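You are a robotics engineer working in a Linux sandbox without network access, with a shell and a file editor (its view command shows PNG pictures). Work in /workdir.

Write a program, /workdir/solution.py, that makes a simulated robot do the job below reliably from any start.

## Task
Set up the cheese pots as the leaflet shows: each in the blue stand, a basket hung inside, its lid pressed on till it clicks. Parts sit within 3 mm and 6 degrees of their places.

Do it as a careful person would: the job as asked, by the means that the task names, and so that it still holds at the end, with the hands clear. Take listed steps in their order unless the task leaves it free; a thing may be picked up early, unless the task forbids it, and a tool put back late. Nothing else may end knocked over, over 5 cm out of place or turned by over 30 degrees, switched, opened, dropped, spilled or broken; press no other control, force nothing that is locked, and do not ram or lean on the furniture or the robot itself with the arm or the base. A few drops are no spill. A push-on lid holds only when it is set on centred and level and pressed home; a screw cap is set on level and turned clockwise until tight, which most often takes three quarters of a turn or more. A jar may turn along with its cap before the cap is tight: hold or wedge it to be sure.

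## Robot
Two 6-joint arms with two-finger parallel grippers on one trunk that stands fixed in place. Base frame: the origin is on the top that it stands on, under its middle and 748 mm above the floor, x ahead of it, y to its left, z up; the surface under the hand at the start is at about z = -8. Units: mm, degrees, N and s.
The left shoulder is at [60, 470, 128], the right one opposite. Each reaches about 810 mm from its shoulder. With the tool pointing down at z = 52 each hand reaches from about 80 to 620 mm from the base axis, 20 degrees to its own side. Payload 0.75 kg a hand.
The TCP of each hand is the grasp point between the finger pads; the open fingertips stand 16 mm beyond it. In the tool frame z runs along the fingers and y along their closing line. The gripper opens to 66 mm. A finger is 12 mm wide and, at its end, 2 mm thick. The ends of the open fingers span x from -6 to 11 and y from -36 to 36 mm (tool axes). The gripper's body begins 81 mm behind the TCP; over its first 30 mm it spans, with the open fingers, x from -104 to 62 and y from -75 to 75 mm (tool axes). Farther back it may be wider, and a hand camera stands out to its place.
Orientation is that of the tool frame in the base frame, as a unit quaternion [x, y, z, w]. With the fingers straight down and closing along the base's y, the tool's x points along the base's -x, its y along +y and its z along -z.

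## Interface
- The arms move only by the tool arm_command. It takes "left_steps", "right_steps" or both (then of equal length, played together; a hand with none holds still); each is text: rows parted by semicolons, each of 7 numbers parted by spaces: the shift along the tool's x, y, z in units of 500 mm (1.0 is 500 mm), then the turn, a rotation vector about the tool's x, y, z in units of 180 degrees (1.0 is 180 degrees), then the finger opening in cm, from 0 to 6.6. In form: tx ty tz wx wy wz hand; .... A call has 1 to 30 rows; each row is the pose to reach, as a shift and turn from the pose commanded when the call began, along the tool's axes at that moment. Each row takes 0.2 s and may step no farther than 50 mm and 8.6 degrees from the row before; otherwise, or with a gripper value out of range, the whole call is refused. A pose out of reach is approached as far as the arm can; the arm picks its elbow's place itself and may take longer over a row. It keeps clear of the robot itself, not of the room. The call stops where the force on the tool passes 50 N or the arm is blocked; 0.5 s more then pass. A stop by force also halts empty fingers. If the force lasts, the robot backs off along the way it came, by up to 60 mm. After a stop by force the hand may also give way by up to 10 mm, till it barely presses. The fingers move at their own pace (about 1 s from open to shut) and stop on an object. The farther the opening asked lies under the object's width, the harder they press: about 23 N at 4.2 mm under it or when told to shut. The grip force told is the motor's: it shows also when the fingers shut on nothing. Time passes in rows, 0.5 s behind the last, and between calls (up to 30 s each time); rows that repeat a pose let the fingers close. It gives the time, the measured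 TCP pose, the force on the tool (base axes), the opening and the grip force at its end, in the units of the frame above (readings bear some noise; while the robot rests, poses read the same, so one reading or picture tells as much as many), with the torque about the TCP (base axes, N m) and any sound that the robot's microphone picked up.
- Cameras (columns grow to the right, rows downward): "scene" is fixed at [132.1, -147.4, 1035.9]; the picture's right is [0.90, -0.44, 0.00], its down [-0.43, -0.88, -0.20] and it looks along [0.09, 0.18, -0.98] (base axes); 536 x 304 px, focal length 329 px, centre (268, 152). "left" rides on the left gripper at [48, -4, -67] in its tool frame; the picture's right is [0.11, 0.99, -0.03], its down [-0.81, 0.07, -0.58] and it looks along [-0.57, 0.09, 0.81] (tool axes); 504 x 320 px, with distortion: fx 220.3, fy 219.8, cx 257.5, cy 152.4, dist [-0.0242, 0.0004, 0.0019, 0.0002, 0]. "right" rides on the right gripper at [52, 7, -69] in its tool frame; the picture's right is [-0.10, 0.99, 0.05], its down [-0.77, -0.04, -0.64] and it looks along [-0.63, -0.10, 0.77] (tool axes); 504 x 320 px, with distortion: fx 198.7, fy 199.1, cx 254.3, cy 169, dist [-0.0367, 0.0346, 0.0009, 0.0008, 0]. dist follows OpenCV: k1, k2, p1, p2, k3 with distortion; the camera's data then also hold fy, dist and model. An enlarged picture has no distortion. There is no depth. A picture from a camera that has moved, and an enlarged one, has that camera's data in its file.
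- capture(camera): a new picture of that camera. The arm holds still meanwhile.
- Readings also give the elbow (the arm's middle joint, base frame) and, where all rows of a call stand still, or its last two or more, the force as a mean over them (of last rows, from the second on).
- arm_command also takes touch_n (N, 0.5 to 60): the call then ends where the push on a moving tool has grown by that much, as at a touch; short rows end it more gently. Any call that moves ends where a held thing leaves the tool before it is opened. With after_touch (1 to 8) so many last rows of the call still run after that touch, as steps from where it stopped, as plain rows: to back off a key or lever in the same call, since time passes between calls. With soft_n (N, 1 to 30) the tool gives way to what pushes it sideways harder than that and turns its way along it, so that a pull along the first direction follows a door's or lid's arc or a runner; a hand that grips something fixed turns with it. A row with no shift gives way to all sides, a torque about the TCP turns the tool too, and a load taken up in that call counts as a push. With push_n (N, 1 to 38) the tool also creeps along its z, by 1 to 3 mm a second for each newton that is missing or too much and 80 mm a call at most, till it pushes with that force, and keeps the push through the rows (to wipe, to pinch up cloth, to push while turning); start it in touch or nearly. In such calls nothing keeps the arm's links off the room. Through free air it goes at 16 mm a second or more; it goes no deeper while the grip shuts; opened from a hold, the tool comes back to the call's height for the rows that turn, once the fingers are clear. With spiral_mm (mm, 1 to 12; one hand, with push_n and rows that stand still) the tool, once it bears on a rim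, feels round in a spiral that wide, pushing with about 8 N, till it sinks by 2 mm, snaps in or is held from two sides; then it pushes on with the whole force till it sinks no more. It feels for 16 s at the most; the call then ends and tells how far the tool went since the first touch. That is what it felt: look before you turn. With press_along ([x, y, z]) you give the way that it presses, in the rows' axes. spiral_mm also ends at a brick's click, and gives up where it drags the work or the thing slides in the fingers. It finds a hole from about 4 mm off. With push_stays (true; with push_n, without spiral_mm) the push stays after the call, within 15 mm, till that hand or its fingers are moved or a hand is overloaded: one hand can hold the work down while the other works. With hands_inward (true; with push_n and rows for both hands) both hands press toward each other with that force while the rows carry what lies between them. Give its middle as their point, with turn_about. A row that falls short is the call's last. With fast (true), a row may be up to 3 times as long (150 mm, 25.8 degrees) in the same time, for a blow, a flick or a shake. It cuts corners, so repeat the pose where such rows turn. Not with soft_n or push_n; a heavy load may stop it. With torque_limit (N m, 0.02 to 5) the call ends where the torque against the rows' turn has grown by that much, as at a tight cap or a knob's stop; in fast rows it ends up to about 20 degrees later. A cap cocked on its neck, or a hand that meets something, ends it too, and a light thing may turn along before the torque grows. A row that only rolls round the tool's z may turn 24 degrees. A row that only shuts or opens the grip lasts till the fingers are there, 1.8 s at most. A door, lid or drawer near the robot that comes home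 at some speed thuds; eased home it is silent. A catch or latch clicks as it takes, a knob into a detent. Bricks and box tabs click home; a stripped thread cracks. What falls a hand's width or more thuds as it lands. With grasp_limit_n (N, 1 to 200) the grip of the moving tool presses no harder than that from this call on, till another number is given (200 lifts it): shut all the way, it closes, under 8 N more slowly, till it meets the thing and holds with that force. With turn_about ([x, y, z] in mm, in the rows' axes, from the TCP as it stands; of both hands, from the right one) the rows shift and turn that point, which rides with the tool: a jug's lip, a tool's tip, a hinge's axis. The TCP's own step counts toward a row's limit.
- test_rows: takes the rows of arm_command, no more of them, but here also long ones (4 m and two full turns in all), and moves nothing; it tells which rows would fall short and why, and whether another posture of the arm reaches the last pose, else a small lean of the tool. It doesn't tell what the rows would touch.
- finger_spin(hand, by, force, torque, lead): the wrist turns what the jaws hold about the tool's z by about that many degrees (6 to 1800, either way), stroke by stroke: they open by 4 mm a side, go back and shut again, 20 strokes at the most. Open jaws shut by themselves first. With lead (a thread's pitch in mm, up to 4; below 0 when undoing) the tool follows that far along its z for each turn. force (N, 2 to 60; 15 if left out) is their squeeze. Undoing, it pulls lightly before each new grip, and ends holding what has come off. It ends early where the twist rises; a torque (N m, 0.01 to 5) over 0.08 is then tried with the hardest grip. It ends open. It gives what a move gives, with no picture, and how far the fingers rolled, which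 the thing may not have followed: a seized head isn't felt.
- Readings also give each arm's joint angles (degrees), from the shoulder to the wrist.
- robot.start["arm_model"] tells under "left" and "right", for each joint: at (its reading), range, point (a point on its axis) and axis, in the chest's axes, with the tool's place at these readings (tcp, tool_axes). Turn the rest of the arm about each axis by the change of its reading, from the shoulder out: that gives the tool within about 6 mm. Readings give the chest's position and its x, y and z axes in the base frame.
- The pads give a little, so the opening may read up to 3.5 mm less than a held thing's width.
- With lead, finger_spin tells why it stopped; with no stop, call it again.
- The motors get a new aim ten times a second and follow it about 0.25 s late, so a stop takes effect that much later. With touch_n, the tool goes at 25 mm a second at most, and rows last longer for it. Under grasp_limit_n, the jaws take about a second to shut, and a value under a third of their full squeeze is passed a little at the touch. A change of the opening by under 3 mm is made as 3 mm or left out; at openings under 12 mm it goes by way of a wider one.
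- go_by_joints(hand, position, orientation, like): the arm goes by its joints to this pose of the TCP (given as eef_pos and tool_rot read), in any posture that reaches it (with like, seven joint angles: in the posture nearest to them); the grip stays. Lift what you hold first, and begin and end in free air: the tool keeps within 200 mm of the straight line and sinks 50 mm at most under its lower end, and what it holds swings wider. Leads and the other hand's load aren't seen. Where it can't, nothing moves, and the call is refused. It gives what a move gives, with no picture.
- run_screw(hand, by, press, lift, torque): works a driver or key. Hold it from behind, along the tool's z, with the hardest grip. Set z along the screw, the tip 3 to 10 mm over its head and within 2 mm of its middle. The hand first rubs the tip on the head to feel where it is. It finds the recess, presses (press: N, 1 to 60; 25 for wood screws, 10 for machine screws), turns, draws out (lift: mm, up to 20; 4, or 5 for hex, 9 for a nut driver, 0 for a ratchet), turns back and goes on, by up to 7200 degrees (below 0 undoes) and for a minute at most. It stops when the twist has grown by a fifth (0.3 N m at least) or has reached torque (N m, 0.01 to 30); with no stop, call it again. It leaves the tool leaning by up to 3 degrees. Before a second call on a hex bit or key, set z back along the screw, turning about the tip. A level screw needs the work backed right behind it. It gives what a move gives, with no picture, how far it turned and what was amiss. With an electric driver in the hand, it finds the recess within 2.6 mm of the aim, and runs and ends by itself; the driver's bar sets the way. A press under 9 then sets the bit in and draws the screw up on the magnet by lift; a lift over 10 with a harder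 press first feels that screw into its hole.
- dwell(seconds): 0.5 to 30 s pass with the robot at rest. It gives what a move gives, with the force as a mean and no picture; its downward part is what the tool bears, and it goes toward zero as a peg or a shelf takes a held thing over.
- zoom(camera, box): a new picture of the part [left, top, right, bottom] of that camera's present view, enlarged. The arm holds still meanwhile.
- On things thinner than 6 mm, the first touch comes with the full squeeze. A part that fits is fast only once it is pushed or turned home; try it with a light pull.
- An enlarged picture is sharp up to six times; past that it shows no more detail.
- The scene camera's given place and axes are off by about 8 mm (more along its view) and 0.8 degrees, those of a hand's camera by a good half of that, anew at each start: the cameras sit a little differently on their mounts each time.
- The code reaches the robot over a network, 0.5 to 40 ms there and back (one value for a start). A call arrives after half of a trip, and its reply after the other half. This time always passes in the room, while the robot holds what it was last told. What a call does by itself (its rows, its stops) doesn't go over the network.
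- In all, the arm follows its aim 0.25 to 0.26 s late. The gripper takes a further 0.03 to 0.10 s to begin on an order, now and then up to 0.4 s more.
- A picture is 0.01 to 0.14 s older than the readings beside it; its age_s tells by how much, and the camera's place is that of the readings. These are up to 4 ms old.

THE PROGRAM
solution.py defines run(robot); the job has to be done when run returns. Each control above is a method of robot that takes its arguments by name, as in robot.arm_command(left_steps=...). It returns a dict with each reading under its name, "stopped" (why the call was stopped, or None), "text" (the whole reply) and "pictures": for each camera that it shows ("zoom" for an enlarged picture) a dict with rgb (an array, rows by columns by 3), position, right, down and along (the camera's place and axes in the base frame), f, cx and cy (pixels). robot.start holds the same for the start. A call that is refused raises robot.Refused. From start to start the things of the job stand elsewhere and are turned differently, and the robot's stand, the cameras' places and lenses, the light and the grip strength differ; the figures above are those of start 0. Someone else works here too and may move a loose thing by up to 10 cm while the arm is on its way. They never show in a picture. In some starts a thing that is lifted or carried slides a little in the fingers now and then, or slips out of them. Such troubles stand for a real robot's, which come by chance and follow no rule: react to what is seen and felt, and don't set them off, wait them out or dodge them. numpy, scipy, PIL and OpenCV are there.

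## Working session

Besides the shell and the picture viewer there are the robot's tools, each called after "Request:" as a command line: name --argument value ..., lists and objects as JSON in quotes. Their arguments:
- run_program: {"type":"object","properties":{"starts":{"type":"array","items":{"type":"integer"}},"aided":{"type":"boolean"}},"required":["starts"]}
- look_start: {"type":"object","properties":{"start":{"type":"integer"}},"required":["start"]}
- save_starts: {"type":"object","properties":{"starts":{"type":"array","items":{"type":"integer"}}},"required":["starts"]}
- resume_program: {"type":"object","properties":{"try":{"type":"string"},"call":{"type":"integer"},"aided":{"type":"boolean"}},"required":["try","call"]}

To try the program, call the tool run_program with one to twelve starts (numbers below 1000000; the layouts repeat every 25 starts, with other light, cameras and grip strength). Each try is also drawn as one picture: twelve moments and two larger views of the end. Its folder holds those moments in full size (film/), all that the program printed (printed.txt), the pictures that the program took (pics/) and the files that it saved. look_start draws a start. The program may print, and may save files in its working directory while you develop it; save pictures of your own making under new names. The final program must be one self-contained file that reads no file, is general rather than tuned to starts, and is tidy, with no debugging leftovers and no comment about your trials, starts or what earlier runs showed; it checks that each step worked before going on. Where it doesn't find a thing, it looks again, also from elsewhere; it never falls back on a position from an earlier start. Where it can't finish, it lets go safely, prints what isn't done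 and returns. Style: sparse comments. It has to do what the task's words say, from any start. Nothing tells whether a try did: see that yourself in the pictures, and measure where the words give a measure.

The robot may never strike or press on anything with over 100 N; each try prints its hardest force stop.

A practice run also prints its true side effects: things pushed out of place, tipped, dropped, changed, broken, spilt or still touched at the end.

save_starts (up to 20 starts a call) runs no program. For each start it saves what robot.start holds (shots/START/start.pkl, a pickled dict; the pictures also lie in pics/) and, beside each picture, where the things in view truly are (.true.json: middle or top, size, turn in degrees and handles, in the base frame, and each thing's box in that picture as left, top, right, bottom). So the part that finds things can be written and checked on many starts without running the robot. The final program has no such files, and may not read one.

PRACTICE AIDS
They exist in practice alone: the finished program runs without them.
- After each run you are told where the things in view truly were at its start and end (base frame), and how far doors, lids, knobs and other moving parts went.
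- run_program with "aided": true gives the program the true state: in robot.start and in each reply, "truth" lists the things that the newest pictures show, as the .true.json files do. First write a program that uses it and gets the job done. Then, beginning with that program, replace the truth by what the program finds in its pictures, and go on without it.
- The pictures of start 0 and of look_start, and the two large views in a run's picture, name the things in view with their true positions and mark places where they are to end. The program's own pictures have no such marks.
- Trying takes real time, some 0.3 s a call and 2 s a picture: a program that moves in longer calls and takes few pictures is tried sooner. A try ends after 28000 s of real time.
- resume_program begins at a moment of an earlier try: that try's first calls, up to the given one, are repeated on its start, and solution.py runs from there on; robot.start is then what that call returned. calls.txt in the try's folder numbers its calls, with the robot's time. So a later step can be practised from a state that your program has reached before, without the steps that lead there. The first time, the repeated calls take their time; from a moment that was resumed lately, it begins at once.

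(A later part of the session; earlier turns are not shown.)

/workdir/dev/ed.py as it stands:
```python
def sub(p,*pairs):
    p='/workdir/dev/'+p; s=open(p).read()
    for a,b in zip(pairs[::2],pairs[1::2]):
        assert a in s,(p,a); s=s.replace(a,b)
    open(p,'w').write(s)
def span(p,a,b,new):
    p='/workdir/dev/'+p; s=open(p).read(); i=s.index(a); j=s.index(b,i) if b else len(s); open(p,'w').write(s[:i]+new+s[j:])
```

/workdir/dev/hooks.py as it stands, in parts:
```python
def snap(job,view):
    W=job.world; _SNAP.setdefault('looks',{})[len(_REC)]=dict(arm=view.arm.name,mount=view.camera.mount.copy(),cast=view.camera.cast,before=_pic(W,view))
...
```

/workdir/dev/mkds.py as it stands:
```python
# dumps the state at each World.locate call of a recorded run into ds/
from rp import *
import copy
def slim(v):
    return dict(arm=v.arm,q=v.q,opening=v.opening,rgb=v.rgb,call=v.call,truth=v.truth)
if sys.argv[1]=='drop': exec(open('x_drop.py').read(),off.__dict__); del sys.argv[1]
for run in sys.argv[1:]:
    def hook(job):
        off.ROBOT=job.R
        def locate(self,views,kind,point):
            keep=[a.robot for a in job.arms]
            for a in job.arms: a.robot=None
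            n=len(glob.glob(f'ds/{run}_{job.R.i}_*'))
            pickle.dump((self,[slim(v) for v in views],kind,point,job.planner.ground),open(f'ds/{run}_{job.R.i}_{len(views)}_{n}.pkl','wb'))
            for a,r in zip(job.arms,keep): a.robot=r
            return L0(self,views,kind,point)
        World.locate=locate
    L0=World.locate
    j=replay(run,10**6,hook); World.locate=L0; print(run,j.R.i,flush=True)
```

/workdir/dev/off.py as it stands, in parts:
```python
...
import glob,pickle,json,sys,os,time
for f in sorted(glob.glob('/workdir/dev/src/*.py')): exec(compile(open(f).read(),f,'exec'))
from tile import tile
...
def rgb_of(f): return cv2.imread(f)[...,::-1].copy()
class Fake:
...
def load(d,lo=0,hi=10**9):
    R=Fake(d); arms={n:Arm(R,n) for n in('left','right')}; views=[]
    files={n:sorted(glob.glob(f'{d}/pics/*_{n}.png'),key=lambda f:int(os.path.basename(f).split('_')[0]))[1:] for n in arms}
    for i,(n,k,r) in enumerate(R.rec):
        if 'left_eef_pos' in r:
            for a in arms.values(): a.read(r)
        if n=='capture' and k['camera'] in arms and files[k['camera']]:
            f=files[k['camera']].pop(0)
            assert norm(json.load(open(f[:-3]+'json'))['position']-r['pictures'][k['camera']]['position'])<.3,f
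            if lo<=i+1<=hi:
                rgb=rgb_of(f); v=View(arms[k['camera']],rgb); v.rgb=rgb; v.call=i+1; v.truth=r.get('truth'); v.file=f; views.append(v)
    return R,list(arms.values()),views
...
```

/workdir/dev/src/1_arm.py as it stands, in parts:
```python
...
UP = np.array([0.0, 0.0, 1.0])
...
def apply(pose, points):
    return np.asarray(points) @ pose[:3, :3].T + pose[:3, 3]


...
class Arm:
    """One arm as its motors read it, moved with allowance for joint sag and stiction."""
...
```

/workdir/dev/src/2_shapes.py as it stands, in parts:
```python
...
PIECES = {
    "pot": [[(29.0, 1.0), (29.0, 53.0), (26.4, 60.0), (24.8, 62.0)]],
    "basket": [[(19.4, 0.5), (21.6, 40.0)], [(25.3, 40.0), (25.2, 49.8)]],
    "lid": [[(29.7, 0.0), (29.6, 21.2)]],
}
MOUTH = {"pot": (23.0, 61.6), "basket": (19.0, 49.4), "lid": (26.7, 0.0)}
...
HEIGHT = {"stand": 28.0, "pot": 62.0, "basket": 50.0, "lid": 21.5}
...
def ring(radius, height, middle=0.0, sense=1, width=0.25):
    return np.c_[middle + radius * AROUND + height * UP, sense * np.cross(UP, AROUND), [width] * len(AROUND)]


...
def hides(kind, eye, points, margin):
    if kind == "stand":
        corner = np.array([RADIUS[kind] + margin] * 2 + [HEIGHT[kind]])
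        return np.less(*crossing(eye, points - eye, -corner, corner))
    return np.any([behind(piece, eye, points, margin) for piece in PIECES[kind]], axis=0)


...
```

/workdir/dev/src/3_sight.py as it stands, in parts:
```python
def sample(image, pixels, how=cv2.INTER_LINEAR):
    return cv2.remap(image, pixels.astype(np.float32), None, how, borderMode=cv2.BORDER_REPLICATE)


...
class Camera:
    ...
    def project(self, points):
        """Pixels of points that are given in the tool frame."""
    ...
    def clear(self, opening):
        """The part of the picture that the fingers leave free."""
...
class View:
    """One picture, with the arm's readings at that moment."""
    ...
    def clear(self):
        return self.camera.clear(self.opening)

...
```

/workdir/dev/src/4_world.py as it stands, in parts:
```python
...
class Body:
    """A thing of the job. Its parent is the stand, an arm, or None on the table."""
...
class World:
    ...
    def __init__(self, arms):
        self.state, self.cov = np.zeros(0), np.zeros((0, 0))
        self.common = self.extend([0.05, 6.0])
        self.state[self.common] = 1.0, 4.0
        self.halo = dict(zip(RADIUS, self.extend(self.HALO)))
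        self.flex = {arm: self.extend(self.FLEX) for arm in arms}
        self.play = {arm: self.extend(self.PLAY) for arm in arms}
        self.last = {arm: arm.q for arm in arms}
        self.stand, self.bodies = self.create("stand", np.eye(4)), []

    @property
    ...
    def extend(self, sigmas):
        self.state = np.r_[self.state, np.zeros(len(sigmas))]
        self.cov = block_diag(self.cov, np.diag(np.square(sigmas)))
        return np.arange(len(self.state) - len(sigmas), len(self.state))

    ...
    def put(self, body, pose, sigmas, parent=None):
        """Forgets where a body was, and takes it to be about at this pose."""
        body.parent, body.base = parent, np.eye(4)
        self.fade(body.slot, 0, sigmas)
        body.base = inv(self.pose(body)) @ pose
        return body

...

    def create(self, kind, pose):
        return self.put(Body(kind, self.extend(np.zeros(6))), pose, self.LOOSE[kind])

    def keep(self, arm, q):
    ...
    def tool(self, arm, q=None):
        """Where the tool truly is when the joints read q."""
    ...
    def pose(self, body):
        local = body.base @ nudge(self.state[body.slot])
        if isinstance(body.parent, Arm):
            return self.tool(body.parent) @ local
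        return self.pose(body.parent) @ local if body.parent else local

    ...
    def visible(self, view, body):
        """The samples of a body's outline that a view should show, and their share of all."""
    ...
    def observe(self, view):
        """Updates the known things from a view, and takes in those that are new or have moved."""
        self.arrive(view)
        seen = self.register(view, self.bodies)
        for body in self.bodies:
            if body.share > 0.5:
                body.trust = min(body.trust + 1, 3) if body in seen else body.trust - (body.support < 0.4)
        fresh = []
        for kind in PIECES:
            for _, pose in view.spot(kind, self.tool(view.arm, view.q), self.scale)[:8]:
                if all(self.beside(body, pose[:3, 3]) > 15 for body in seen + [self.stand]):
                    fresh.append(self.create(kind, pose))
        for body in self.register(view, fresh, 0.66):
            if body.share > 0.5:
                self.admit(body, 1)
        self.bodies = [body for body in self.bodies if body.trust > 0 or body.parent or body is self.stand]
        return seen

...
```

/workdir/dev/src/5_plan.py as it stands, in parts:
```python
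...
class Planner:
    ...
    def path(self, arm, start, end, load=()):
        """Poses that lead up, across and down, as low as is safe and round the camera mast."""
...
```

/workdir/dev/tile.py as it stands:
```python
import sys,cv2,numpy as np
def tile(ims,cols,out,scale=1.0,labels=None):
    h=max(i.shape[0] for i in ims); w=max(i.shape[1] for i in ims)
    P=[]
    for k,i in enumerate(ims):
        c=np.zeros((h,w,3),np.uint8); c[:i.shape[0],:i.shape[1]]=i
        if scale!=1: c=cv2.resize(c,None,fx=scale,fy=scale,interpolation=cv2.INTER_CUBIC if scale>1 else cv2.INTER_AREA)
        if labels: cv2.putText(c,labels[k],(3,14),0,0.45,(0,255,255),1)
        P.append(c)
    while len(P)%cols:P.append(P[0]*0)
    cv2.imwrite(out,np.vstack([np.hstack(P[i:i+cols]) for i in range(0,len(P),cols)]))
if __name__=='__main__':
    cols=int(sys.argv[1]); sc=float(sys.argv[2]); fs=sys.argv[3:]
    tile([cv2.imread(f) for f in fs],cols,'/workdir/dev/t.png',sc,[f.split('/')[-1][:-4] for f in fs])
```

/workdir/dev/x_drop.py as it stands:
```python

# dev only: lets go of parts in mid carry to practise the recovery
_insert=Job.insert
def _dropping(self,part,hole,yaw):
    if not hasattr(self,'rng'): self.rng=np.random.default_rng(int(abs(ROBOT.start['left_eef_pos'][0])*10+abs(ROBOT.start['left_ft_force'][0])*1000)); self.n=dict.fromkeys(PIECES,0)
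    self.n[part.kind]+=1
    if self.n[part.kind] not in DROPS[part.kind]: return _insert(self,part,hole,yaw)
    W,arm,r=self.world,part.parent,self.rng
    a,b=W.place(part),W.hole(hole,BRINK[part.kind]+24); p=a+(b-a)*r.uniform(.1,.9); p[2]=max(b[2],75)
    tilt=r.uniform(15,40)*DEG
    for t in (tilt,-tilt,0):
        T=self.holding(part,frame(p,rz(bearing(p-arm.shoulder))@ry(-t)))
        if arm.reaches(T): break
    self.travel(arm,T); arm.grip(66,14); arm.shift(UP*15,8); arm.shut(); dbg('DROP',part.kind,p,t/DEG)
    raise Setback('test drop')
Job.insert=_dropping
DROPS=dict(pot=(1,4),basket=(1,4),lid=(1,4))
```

```bash
cd /workdir/dev; cp -r src src_v2; python3 - <<'E'
from ed import *
sub('src/4_world.py',
'''        self.stand, self.bodies = self.create("stand", np.eye(4)), []
''','''        self.stand = Body("stand", self.extend(self.LOOSE["stand"]))
        self.bodies, self.slots = [], []
''',
'''    def create(self, kind, pose):
        return self.put(Body(kind, self.extend(np.zeros(6))), pose, self.LOOSE[kind])
''','''    def create(self, kind, pose, fresh=()):
        """A new part, in a slot of the state that no known or fresh part uses."""
        used = [body.slot[0] for body in (*self.bodies, *fresh)]
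        while len(self.slots) <= len(used):
            self.slots.append(self.extend(np.zeros(6)))
        slot = next(slot for slot in self.slots if slot[0] not in used)
        return self.put(Body(kind, slot), pose, self.LOOSE[kind])
''',
'fresh.append(self.create(kind, pose))','fresh.append(self.create(kind, pose, fresh))')
sub('mkds.py',"        off.ROBOT=job.R\n","        off.ROBOT=job.R; import weakref; job.views=weakref.WeakValueDictionary()\n")
E
rm ds/*; export OMP_NUM_THREADS=1; (nohup python3 mkds.py drop 022_start1 022_start3 > a.log 2>&1; python3 mkds.py 020_start5 020_start8 021_start12 021_start15 > c.log 2>&1 ) & timeout 560 python3 mkds.py drop 022_start2 022_start4 | grep -v Setback; grep -v Setback a.log; ls ds | wc -l; du -sh ds
```

```text
DIVERGED at 80
022_start2 80
DIVERGED at 139
022_start4 139
31
35M	ds
```

```bash
cd /workdir/dev; pkill -f mkds; sleep 1; pkill -f mkds; python3 - <<'E'
from ed import *
sub('off.py',"glob.glob('/workdir/dev/src/*.py')","glob.glob('/workdir/dev/'+os.environ.get('SRC','src')+'/*.py')")
sub('mkds.py',"if sys.argv[1]=='drop'","""def compact(W):
    W2=copy.copy(W); idx=list(range(W.stand.slot[-1]+1)); W2.bodies=[]; W2.slots=[]
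    for b in W.bodies:
        if b is not W.stand:
            b=copy.copy(b); idx+=list(b.slot); b.slot=np.arange(len(idx)-6,len(idx)); W2.slots.append(b.slot)
        W2.bodies.append(b)
    W2.state=W.state[idx]; W2.cov=W.cov[np.ix_(idx,idx)]; return W2
if sys.argv[1]=='drop'""","pickle.dump((self,","pickle.dump((compact(self),")
E
rm -f ds/*; export OMP_NUM_THREADS=1 SRC=src_v2; nohup sh -c 'python3 mkds.py 020_start5 020_start8 021_start12 021_start15; python3 mkds.py drop 022_start1 022_start3' > a.log 2>&1 &
nohup sh -c 'python3 mkds.py 021_start20 021_start22 021_start23 021_start24; python3 mkds.py drop 022_start2 022_start4' > b.log 2>&1 &
for s in 2 3 4; do echo == $s; grep -E "REPLY|SETBACK|FOUND|END" ../runs/022_start$s/dbg.txt | grep -v -E "'heard': 'snap'}|test drop|thud'}|REPLY \{'stop" | tr -s ' ' | cut -c1-130 | head -40; done
```

```text
== 2
[66] FOUND pot [ 232.32 -128.82 54.98] [-0.01 -0.04 -1. ] true ([236.0, -127.0, 57.0], 0)
[127] SETBACK the pot is not where it was
[196] FOUND pot [200.08 94.18 31. ] [ 0.01 0. -1. ] true ([201.0, 96.0, 28.0], 180)
[245] SETBACK stopped in row 5 (left hand): the held thing left the tool; the commanded pose is now the measured one
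[256] FOUND pot [104.4 95.26 31.65] [0. 0. 1.] true ([105.0, 96.0, 28.0], 0)
[281] FOUND pot [182.58 -38.18 42.4 ] [-0.15 0.24 0.96] true ([184.0, -36.0, 39.0], 0)
[384] FOUND basket [ 377.39 -230.16 25.82] [0.71 0.7 0.11] true ([383.0, -228.0, 20.0], 82)
[391] SETBACK stopped in row 7 (right hand): the held thing left the tool; the commanded pose is now the measured one
[402] FOUND basket [ 380.43 -235.19 25.27] [0.52 0.84 0.15] true ([385.0, -233.0, 20.0], 81)
[484] FOUND basket [327.01 104.88 25.54] [0. 0. 1.] true ([329.0, 107.0, 22.0], 0)
[545] FOUND lid [376.35 -5.07 8.37] [ 0.1 0.05 -0.99] true ([379.0, -3.0, 7.0], 180)
[672] FOUND lid [ 354.56 -174.15 13.02] [ 0. 0.01 -1. ] true ([359.0, -172.0, 7.0], 180)
[686] REPLY {'right hand out of reach, approached as far as the arm can': "row 3 (row 3: the arm would meet the robot's body; shor
[692] SETBACK the lid is not where it was
[699] FOUND lid [ 68.98 -193.29 12.17] [-0.01 0.01 -1. ] true ([73.0, -193.0, 7.0], 180)
[802] END []
== 3
[43] SETBACK the pot is not where it was
[50] FOUND pot [ -34.97 -101.96 31.8 ] [0. 0. 1.] true ([-39.0, -100.0, 24.0], 0)
[76] FOUND pot [76.57 49.01 33.75] [-0.98 -0.19 0.03] true ([75.0, 49.0, 22.0], 90)
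[176] FOUND pot [ 71.92 -70.6 30.45] [-0.95 0.32 -0.01] true ([69.0, -69.0, 22.0], 90)
[278] FOUND basket [139.42 208.64 25.7 ] [0. 0. 1.] true ([138.0, 210.0, 18.0], 0)
[341] FOUND basket [429.95 82.71 23.84] [ 0.01 -0. -1. ] true ([428.0, 83.0, 18.0], 180)
[348] FOUND lid [ 403.1 -113.05 11.06] [0. 0. 1.] true ([401.0, -114.0, 3.0], 0)
[371] SETBACK the basket is not where it was
[396] FOUND basket [205.6 141. 22.49] [-0.9 0.42 0.14] true ([204.0, 142.0, 16.0], 82)
[479] FOUND lid [ 344.84 -211.66 11.06] [0. 0. 1.] true ([342.0, -212.0, 3.0], 0)
[567] FOUND lid [439.81 8.31 5.77] [-0.05 -0.07 -1. ] true ([437.0, 9.0, 3.0], 180)
[673] END []
== 4
[47] FOUND pot [ 195.21 -439.12 32.06] [0. 0. 1.] true ([200.0, -438.0, 28.0], 0)
[69] FOUND pot [ 210.59 -122.35 61.8 ] [-0.02 0.03 1. ] true ([217.0, -121.0, 58.0], 0)
[132] FOUND pot [186.03 90.56 30.55] [ 0.24 0.97 -0.01] true ([192.0, 91.0, 26.0], 90)
[212] FOUND basket [ 220.58 -371.71 23.82] [-0.87 -0.48 0.14] true ([225.0, -370.0, 20.0], 82)
[217] REPLY {'right hand out of reach, approached as far as the arm can': "row 6 (row 6: the arm would meet the robot's body; shor
[218] SETBACK missed the basket
[229] FOUND basket [ 219.95 -372.85 23.04] [-0.86 -0.49 0.14] true ([224.0, -371.0, 20.0], 82)
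[234] REPLY {'right hand out of reach, approached as far as the arm can': "row 9 (row 9: the arm would meet the robot's body; shor
[235] SETBACK missed the basket
[246] FOUND basket [ 218.13 -372.57 26.89] [-0.85 -0.5 0.14] true ([223.0, -370.0, 19.0], 83)
[251] REPLY {'right hand out of reach, approached as far as the arm can': "row 9 (row 9: the arm would meet the robot's body; shor
[253] SETBACK stopped in row 4 (right hand): the held thing left the tool; the commanded pose is now the measured one
[264] FOUND basket [ 215.24 -367.39 23.82] [-0.86 -0.5 0.14] true ([219.0, -365.0, 20.0], 82)
[269] REPLY {'right hand out of reach, approached as far as the arm can': "row 6 (row 6: the arm would meet the robot's body; shor
[271] SETBACK stopped in row 4 (right hand): the held thing left the tool; the commanded pose is now the measured one
[282] FOUND basket [ 215.03 -369.94 23.44] [-0.86 -0.5 0.12] true ([219.0, -368.0, 19.0], 83)
[287] REPLY {'right hand out of reach, approached as far as the arm can': "row 7 (row 7: the arm would meet the robot's body; shor
[363] FOUND basket [307.34 69.67 23.47] [0.95 0.28 0.09] true ([313.0, 69.0, 19.0], 83)
[444] FOUND lid [ 334.98 -252. 26.93] [ 0.35 -0.43 0.83] true ([340.0, -251.0, 23.0], 35)
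[534] FOUND lid [ 218.44 -240.56 16.89] [-0.12 0.09 0.99] true ([220.0, -246.0, 28.0], 58)
[534] SETBACK no way to take hold of the lid
[542] FOUND lid [ 215.45 -245.38 30.09] [-0.09 -0.81 0.59] true ([220.0, -246.0, 28.0], 58)
[629] END []
```

```bash
cd /workdir/dev; grep -h "REPLY.*out of reach" ../runs/02[0-2]_*/dbg.txt | cut -c1-420; cat rd.py; python3 rd.py 022_start4 213 218 | cut -c1-220; python3 rd.py 022_start2 683 692| cut -c1-220; grep -E "^\[(67[2-9]|68.|69.)\]" ../runs/022_start2/dbg.txt | grep -v -E "trial|look" | cut -c1-200
```

```text
[686] REPLY {'right hand out of reach, approached as far as the arm can': "row 3 (row 3: the arm would meet the robot's body; short by 6.0 mm and 0.0 degrees)"}
[217] REPLY {'right hand out of reach, approached as far as the arm can': "row 6 (row 6: the arm would meet the robot's body; short by 9.0 mm and 0.0 degrees)"}
[234] REPLY {'right hand out of reach, approached as far as the arm can': "row 9 (row 9: the arm would meet the robot's body; short by 7.0 mm and 0.0 degrees)"}
[251] REPLY {'right hand out of reach, approached as far as the arm can': "row 9 (row 9: the arm would meet the robot's body; short by 5.0 mm and 0.0 degrees)"}
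[269] REPLY {'right hand out of reach, approached as far as the arm can': "row 6 (row 6: the arm would meet the robot's body; short by 7.0 mm and 0.0 degrees)"}
[287] REPLY {'right hand out of reach, approached as far as the arm can': "row 7 (row 7: the arm would meet the robot's body; short by 6.0 mm and 0.0 degrees)"}
# rd.py RUN lo hi : readings of calls
import pickle,sys,glob,numpy as np
d=glob.glob('../runs/'+sys.argv[1])[0]; st,rec,snap=pickle.load(open(d+'/rec.pkl','rb'))
for i,(n,k,r) in enumerate(rec):
    if int(sys.argv[2])<=i+1<=int(sys.argv[3]) and n=='arm_command':
        a='left' if 'left_steps' in k else 'right'
        print(i+1,a,r['clock'],len(k[a+'_steps'].split(';')),k[a+'_steps'].split()[-1],r[a+'_eef_pos'],r[a+'_ft_force'],r[a+'_moment'],r[a+'_grip_width'],r[a+'_grip_force'],r.get('heard') or '',r['stopped'] or '')
213 right 425.6 17 6.600000 [223.2, -368.1, 105.8] [-0.3, -0.5, 3.6] [-0.02, 0.06, 0.02] 65.9 0.1  
215 right 429.1 13 6.600000 [226.2, -368.2, 70.3] [-1.3, 0.6, 2.7] [-0.02, 0.06, -0.06] 65.9 0.1  
217 right 431.1 10 6.600000 [225.2, -368.5, 50.6] [0.4, 2.1, 0.9] [0.02, -0.06, -0.05] 65.9 0.1  
218 right 433.9 3 0.000000 [225.8, -369.5, 50.6] [0.3, -2.2, 5.8] [-0.03, 0.08, 0.05] 35.1 11.4  
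684 right 1443.3 12 0.000000 [86.0, -252.5, 45.1] [0.0, 2.7, 1.6] [-0.05, 0.06, 0.04] 61.0 11.1  
686 right 1444.8 7 0.000000 [86.4, -253.2, 43.5] [0.9, 0.2, 2.1] [-0.03, 0.08, 0.02] 61.0 11.9  
687 right 1445.9 3 0.000000 [86.3, -253.6, 43.4] [0.5, 1.1, 1.0] [-0.1, 0.01, -0.03] 61.3 4.7  
688 right 1447.3 3 6.600000 [85.8, -254.6, 43.1] [-0.2, -1.4, 1.0] [0.03, 0.0, 0.05] 66.0 0.0  
689 right 1450.0 11 6.600000 [86.6, -251.8, 101.9] [-0.1, -1.1, -3.7] [0.06, -0.11, -0.04] 66.0 0.0  
690 right 1459.3 30 6.600000 [73.8, -233.7, 135.2] [1.3, -3.2, -0.3] [0.03, 0.1, 0.0] 66.0 0.1  
691 right 1461.3 7 6.600000 [71.6, -222.3, 111.1] [0.3, 0.7, 1.9] [-0.08, 0.0, 0.08] 66.0 0.0  
[672] FOUND lid [ 354.56 -174.15   13.02] [ 0.    0.01 -1.  ] true ([359.0, -172.0, 7.0], 180)
[672] SHUNT lid [ 354.56 -174.15   13.02] [np.float64(48.11511694269765)] ('right', array([31.22, 47.87, 72.31, 28.31, 86.04, 42.4 ]), array([-0.57,  0.21, -0.79]))
[672] path gap 98.51 1
[676] align 0 [ 0.15  0.05 -0.96] read [ 0.17 -0.13 -1.07]
[677] down [-0.74 -0.69  1.45] [0.5 0.1 1.5]
[678] grip 61.00 60.91
[680] held [ 0.44  0.4   1.18 -0.23  0.33  0.  ] 0.96 61.00
[680] SETDOWN [  86.18 -248.84   30.35] [-0.57  0.82  0.  ] [  36.89    5.14  151.38   75.37   55.71 -151.42]
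[680] path gap 15.98 4
[685] align 0 [-1.17 -0.82  0.08] read [ 1.14 -0.71  0.  ]
[686] REPLY {'right hand out of reach, approached as far as the arm can': "row 3 (row 3: the arm would meet the robot's body; short by 6.0 mm and 0.0 degrees)"}
[686] lowest 12.56 [0.9 0.2 2.1]
[689] SHUNT lid [  79.87 -239.84   30.35] [np.float64(9.050371871859321)] ('right', array([101.89,  34.85, 102.63, -18.19,  92.54, -15.42]), array([ 0.46, -0.65, -0.61]))
[689] path gap 16.27 3
[692] SETBACK the lid is not where it was
[693] INSPECT lid [  69.36 -191.25   10.99]
[693] path gap 23.06 1
[695] path gap 41.68 1
[697] path gap 94.61 1
[699] FOUND lid [  68.98 -193.29   12.17] [-0.01  0.01 -1.  ] true ([73.0, -193.0, 7.0], 180)
[699] SHUNT lid [  68.98 -193.29   12.17] [np.float64(45.087404466781905)] ('right', array([118.31,   9.14, 142.92, -79.67,  42.4 , 139.18]), array([ 0.47,  0.53, -0.71]))
[699] path gap 87.19 1
```

```bash
cd /workdir/dev; python3 - <<'E'
import pickle,glob,numpy as np
for d in sorted(glob.glob('../runs/02[01]_*')):
    st,rec,_=pickle.load(open(d+'/rec.pkl','rb'))
    v=[(r[a+'_joint angles'][3]-11.2,r[a+'_joint angles'][1]+11.2,r[a+'_eef_pos'][2],i+1) for i,(n,k,r) in enumerate(rec) if n=='arm_command' for a in('left','right')]
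    print(d[8:],np.round(max(v)),np.round(min(v,key=lambda x:x[1])))
E
sleep 420; grep -v Setback a.log b.log; ls ds | wc -l
```

```text
020_start5 [127.   1.  52.  67.] [105. -24. 269.  11.]
020_start8 [142.  -8.  23. 233.] [104. -24. 270.  25.]
021_start12 [128.   2.  40.  87.] [104. -24. 270.  11.]
021_start13 [140. -16.  54. 188.] [104. -24. 270.  25.]
021_start15 [145. -10.  20. 263.] [105. -24. 269.  11.]
021_start16 [141. -18.  53. 152.] [134. -25. 109. 145.]
021_start17 [127.   2.  48. 165.] [104. -24. 269.  11.]
021_start18 [144. -10.  20. 324.] [104. -24. 270.  25.]
021_start19 [142. -19.  55. 190.] [134. -25. 108. 185.]
021_start20 [146. -21.  51. 113.] [137. -31. 120. 106.]
021_start21 [138.  -2.  19. 270.] [104. -24. 270.  25.]
021_start22 [139. -15.  56. 163.] [105. -24. 270.  25.]
021_start23 [132.  -4.  48. 220.] [104. -24. 270.  25.]
021_start24 [140. -14.  51. 168.] [104. -24. 270.  25.]
a.log:DIVERGED at 234
a.log:020_start5 234
a.log:DIVERGED at 222
a.log:020_start8 222
a.log:DIVERGED at 229
a.log:021_start12 229
a.log:DIVERGED at 133
a.log:021_start15 133
b.log:DIVERGED at 223
b.log:021_start20 223
b.log:DIVERGED at 254
b.log:021_start22 254
b.log:DIVERGED at 205
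b.log:021_start23 205
b.log:DIVERGED at 239
b.log:021_start24 239
120
```

```bash
cd /workdir/dev; cat > dsl.py <<'E'
from off import *
import off
off.dbg=lambda *a:None
def case(f):
    W,vs,kind,point,ground=pickle.load(open(f,'rb')); views=[]
    for d in vs:
        a=d['arm']; a.q,a.width=d['q'],d['opening']; v=View(a,d['rgb']); v.rgb,v.call,v.truth=d['rgb'],d['call'],d['truth']; views.append(v)
    T=[t for v in views for t in v.truth or [] if t['name'].split()[-1]==kind]
    t=min(T,key=lambda t:norm(np.array(t['centre'][:2])-point[:2])) if T else None
    return W,views,kind,point,t
def files(n=3,pat='*'): return sorted(glob.glob(f'ds/{pat}_{n}_?.pkl'),key=lambda f:(f.split('_')[:2],int(f.split('_')[2])))
def cut(W,v,p,size=200,mm=75,bodies=()):
    M=inv(W.tool(v.arm,v.q)); c=v.camera.project(apply(M,p)); k=size/2/(mm*v.camera.focal[0]/norm(apply(M,p)-v.camera.mount[:3,3]))
    im=cv2.warpAffine(v.rgb[...,::-1],np.c_[k*np.eye(2),size/2-k*c],(size,size),flags=cv2.INTER_CUBIC)
    for b in bodies:
        e,_=W.visible(v,b)
        for u in (v.camera.project(apply(M@W.pose(b),W.scale*e[:,:3]))-c)*k+size/2: cv2.circle(im,tuple(int(round(a)) for a in u),1,(255,255,0),-1)
    return im
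E
OMP_NUM_THREADS=1 python3 - <<'E'
from dsl import *
ims=[];lab=[]
for f in files():
    W,views,kind,p,t=case(f)
    d=norm(np.array(t['centre'][:2])-p[:2]) if t else 999
    print(f[3:-8],kind,p.round(),t and (t['centre'],t['tilt']),round(d))
    if kind=='pot' and d<80 and '022' in f or '23_50' in f: ims+=[cut(W,v,np.array(t['centre'])+[0,0,6]) for v in views]; lab+=[f[7:-8],'','']
tile(ims,9,'t.png',1,lab); print(t)
E
```

```text
020_start5_116 pot [366. 390.  28.] ([361.0, 398.0, 28.0], 0) 9
020_start8_106 lid [330. 171.  12.] ([329.0, 169.0, 8.0], 0) 2
021_start12_212 lid [ 546. -207.   12.] ([549.0, -211.0, 2.0], 0) 5
021_start15_55 lid [ 141. -336.   12.] ([141.0, -332.0, 5.0], 0) 4
021_start15_87 pot [456. 147.  28.] ([451.0, 157.0, 25.0], 0) 11
021_start20_47 lid [ 240. -468.   12.] ([245.0, -470.0, 3.0], 0) 5
021_start22_58 pot [615.  78.  28.] ([630.0, 73.0, 29.0], 0) 16
021_start23_50 pot [ 456. -378.   28.] ([445.0, -387.0, 22.0], 0) 14
021_start23_63 pot [ 441. -381.   28.] ([445.0, -387.0, 22.0], 0) 7
021_start24_95 pot [282. 135.  28.] ([282.0, 134.0, 25.0], 0) 1
022_start1_48 basket [134. 149.  25.] ([136.0, 152.0, 18.0], 0) 4
022_start1_71 pot [219. 198.  28.] ([220.0, 200.0, 75.0], 0) 2
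022_start1_79 pot [399. 657.  12.] ([220.0, 200.0, 75.0], 0) 491
022_start1_88 pot [216. 195.  28.] ([220.0, 200.0, 75.0], 0) 6
022_start1_98 pot [222. 195.  28.] ([220.0, 200.0, 75.0], 0) 5
022_start1_108 pot [216. 201.  28.] ([220.0, 200.0, 75.0], 0) 4
022_start1_131 pot [ 480. -405.   12.] ([358.0, -338.0, 24.0], 0) 139
022_start1_142 pot [228. 189.  28.] ([220.0, 200.0, 75.0], 0) 14
022_start1_148 basket [135. 150.  25.] ([136.0, 152.0, 18.0], 0) 2
022_start1_156 basket [219. 225.  12.] ([224.0, 215.0, 18.0], 0) 11
022_start1_164 basket [216. 219.  12.] ([224.0, 215.0, 18.0], 0) 9
022_start1_173 basket [ 444. -219.   12.] ([477.0, 37.0, 18.0], 0) 258
022_start1_183 basket [564. -81.  12.] ([477.0, 37.0, 18.0], 0) 147
022_start1_196 basket [417. 657.  12.] ([224.0, 215.0, 18.0], 0) 482
022_start1_215 basket [558.  -6.  12.] ([477.0, 37.0, 18.0], 0) 92
022_start1_254 pot [111. -54.  12.] ([108.0, -55.0, 21.0], 91) 3
022_start2_66 pot [ 237. -120.   80.] ([236.0, -127.0, 57.0], 0) 7
022_start2_136 pot [231.  51.  12.] ([201.0, 96.0, 28.0], 180) 54
022_start2_144 pot [231.  57.  12.] ([201.0, 96.0, 28.0], 180) 49
022_start2_169 pot [ 591. -126.   12.] ([276.0, -35.0, 39.0], 0) 328
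022_start2_185 pot [183.  -3.  80.] ([276.0, -35.0, 39.0], 0) 98
022_start2_196 pot [213.  84.  28.] ([201.0, 96.0, 28.0], 180) 17
022_start2_256 pot [102.  93.  28.] ([105.0, 96.0, 28.0], 0) 4
022_start2_281 pot [177. -36.  62.] ([184.0, -36.0, 39.0], 0) 7
022_start2_384 basket [ 381. -228.   28.] ([383.0, -228.0, 20.0], 82) 2
022_start2_402 basket [ 381. -234.   28.] ([385.0, -233.0, 20.0], 81) 4
022_start2_484 basket [327. 104.  26.] ([329.0, 107.0, 22.0], 0) 3
022_start2_545 lid [372.   0.  12.] ([379.0, -3.0, 7.0], 180) 8
{'name': 'green lid', 'centre': [379.0, -3.0, 7.0], 'size': [62.0, 62.0, 22.0], 'yaw': 110.0, 'tilt': 180, 'foot_top_z': [-4.0, 19.0]}
```

View /workdir/dev/t.png

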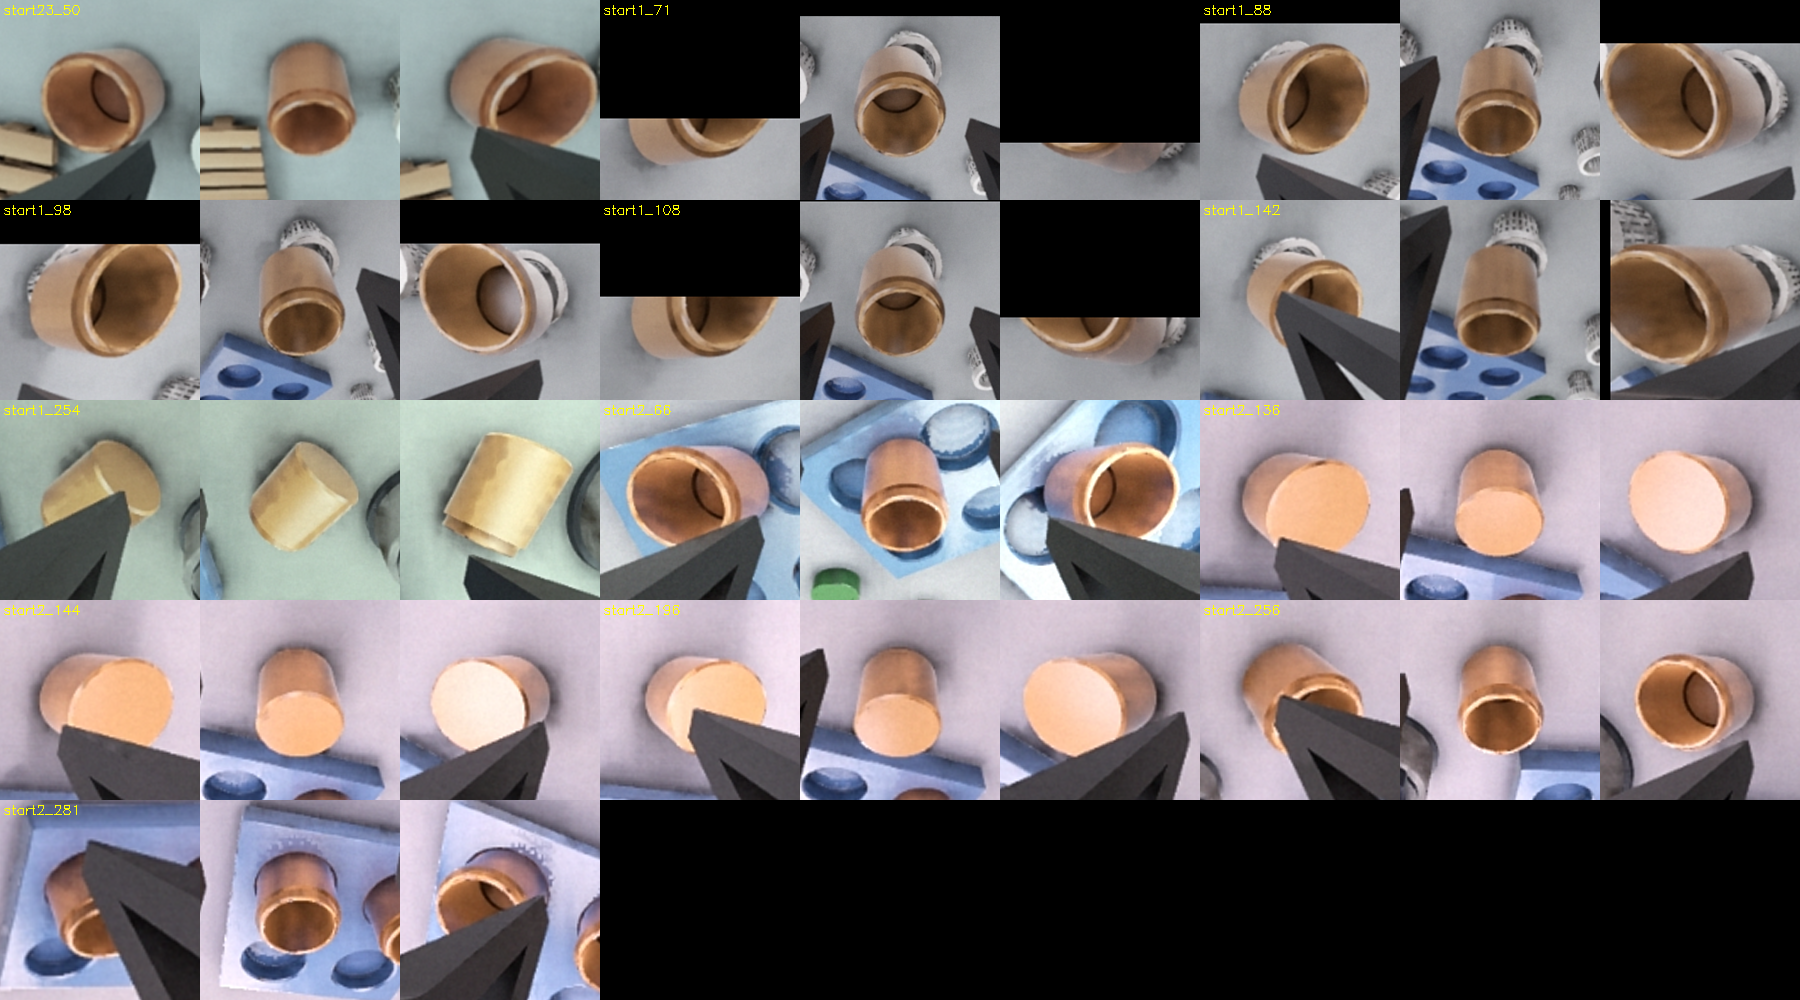

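```bash
cd /workdir/dev; cat > an8.py <<'E'
from off import *
DISC=np.vstack([ring(r,0)[::2,:3] for r in (0.3,0.5,0.65,0.78,0.88)])
out=[]
for d in sys.argv[1:]:
    R=Fake(d); arms={n:Arm(R,n) for n in('left','right')}
    files={n:sorted(glob.glob(f'{d}/pics/*_{n}.png'),key=lambda f:int(os.path.basename(f).split('_')[0]))[1:] for n in arms}
    for i,(n,k,r) in enumerate(R.rec):
        if n!='capture' or not files[k['camera']]: continue
        f=files[k['camera']].pop(0); L=R.snap['looks'].get(i+1)
        if not L or 'after' not in L: continue
        cam=arms[k['camera']].camera; cam.mount=L['mount']; A=L['after']; g=np.log(rgb_of(f).astype(np.float32)+25).mean(2)
        w=[x[2][k['camera']+'_grip_width'] for x in R.rec[:i] if x[0]=='arm_command'][-1]; clear=cam.clear(w)
        eye=apply(A['tool'],cam.mount[:3,3]); s=A['scale']
        for j,(kind,P,sup,share,trust,par) in enumerate(A['bodies']):
            if kind=='stand' or sup<.5: continue
            T=[t for t in r.get('truth') or [] if t['name'].split()[-1]==kind]; c=apply(P,UP*HEIGHT[kind]/2)
            t=T and min(T,key=lambda t:norm(t['centre']-c))
            for (rad,h),o in ((PIECES[kind][0][0],-1),(PIECES[kind][-1][-1],1)):
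                pts=apply(P,s*(rad*DISC+h*UP)); cos=o*P[:3,2]@(eye-pts.mean(0))/norm(eye-pts.mean(0))
                if cos<.3: continue
                px=cam.project(apply(inv(A['tool']),pts))[None]; ok=sample(clear,px,cv2.INTER_NEAREST)[0]>0
                for j2,(k2,P2,*_) in enumerate(A['bodies']):
                    if j2!=j: ok&=~hides(k2,apply(inv(P2)/s,eye),apply(inv(P2)/s,pts),1.5)
                if ok.mean()<.5: continue
                v=sample(g,px)[0][ok]; flip=bool(t) and norm(t['centre']-c)<25 and abs(np.degrees(np.arccos(np.clip(P[2,2],-1,1)))-t['tilt'])>120
                out.append((kind,(o==np.sign(MOUTH[kind][1]-HEIGHT[kind]/2))!=flip,np.subtract(*np.percentile(v,[90,10])),cos,ok.mean(),norm(eye-c),par,d[8:],i+1))
pickle.dump(out,open('ends.pkl','wb'))
E
OMP_NUM_THREADS=1 python3 an8.py ../runs/02[0-2]_*; python3 - <<'E'
import pickle,numpy as np
np.set_printoptions(precision=2,suppress=True)
o=pickle.load(open('ends.pkl','rb'))
for kind in('pot','basket','lid'):
  for op in(True,False):
    for name,sel in(('all',lambda x:1),('good',lambda x:x[3]>.6 and x[4]>.8 and x[5]<360 and x[6]=='NoneType')):
        v=[x for x in o if x[0]==kind and x[1]==op and sel(x)]
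        if v: print(kind,'open' if op else 'shut',name,len(v),np.percentile([x[2] for x in v],[0,1,5,50,95,99,100]), [x[7:] for x in sorted(v,key=lambda x:x[2]*(1 if op else -1))[:3]])
E
grep -v Setback a.log b.log | grep 022
```

```text
pot open all 1328 [0.16 0.26 0.31 0.49 0.73 0.83 1.07] [('022_start2', 92), ('022_start2', 90), ('022_start2', 88)]
pot open good 249 [0.16 0.3  0.38 0.57 0.78 0.87 1.07] [('022_start2', 92), ('022_start2', 90), ('022_start2', 99)]
pot shut all 14 [0.03 0.03 0.04 0.12 0.34 0.34 0.34] [('022_start2', 208), ('022_start2', 210), ('022_start2', 212)]
pot shut good 3 [0.12 0.12 0.12 0.14 0.15 0.15 0.15] [('022_start2', 200), ('022_start2', 202), ('022_start2', 198)]
basket open all 1744 [0.32 0.47 0.57 0.84 1.23 1.35 1.47] [('022_start2', 130), ('022_start3', 272), ('022_start3', 390)]
basket open good 353 [0.61 0.63 0.7  0.83 0.98 1.04 1.09] [('022_start3', 429), ('022_start2', 192), ('022_start2', 127)]
basket shut all 8 [0.02 0.02 0.02 0.06 0.15 0.16 0.17] [('022_start1', 497), ('022_start1', 501), ('022_start1', 504)]
basket shut good 2 [0.02 0.02 0.02 0.04 0.05 0.05 0.05] [('022_start3', 351), ('022_start3', 344)]
lid open all 145 [0.38 0.45 0.54 0.67 0.76 0.83 0.9 ] [('022_start2', 692), ('022_start1', 662), ('022_start1', 660)]
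lid open good 35 [0.38 0.43 0.52 0.65 0.73 0.85 0.9 ] [('022_start2', 692), ('022_start1', 643), ('022_start1', 645)]
lid shut all 2884 [0.02 0.03 0.03 0.07 0.24 0.31 0.61] [('022_start1', 801), ('022_start1', 797), ('022_start3', 626)]
lid shut good 601 [0.02 0.03 0.03 0.09 0.2  0.24 0.58] [('022_start1', 797), ('022_start2', 654), ('021_start20', 209)]
b.log:022_start2 802
```

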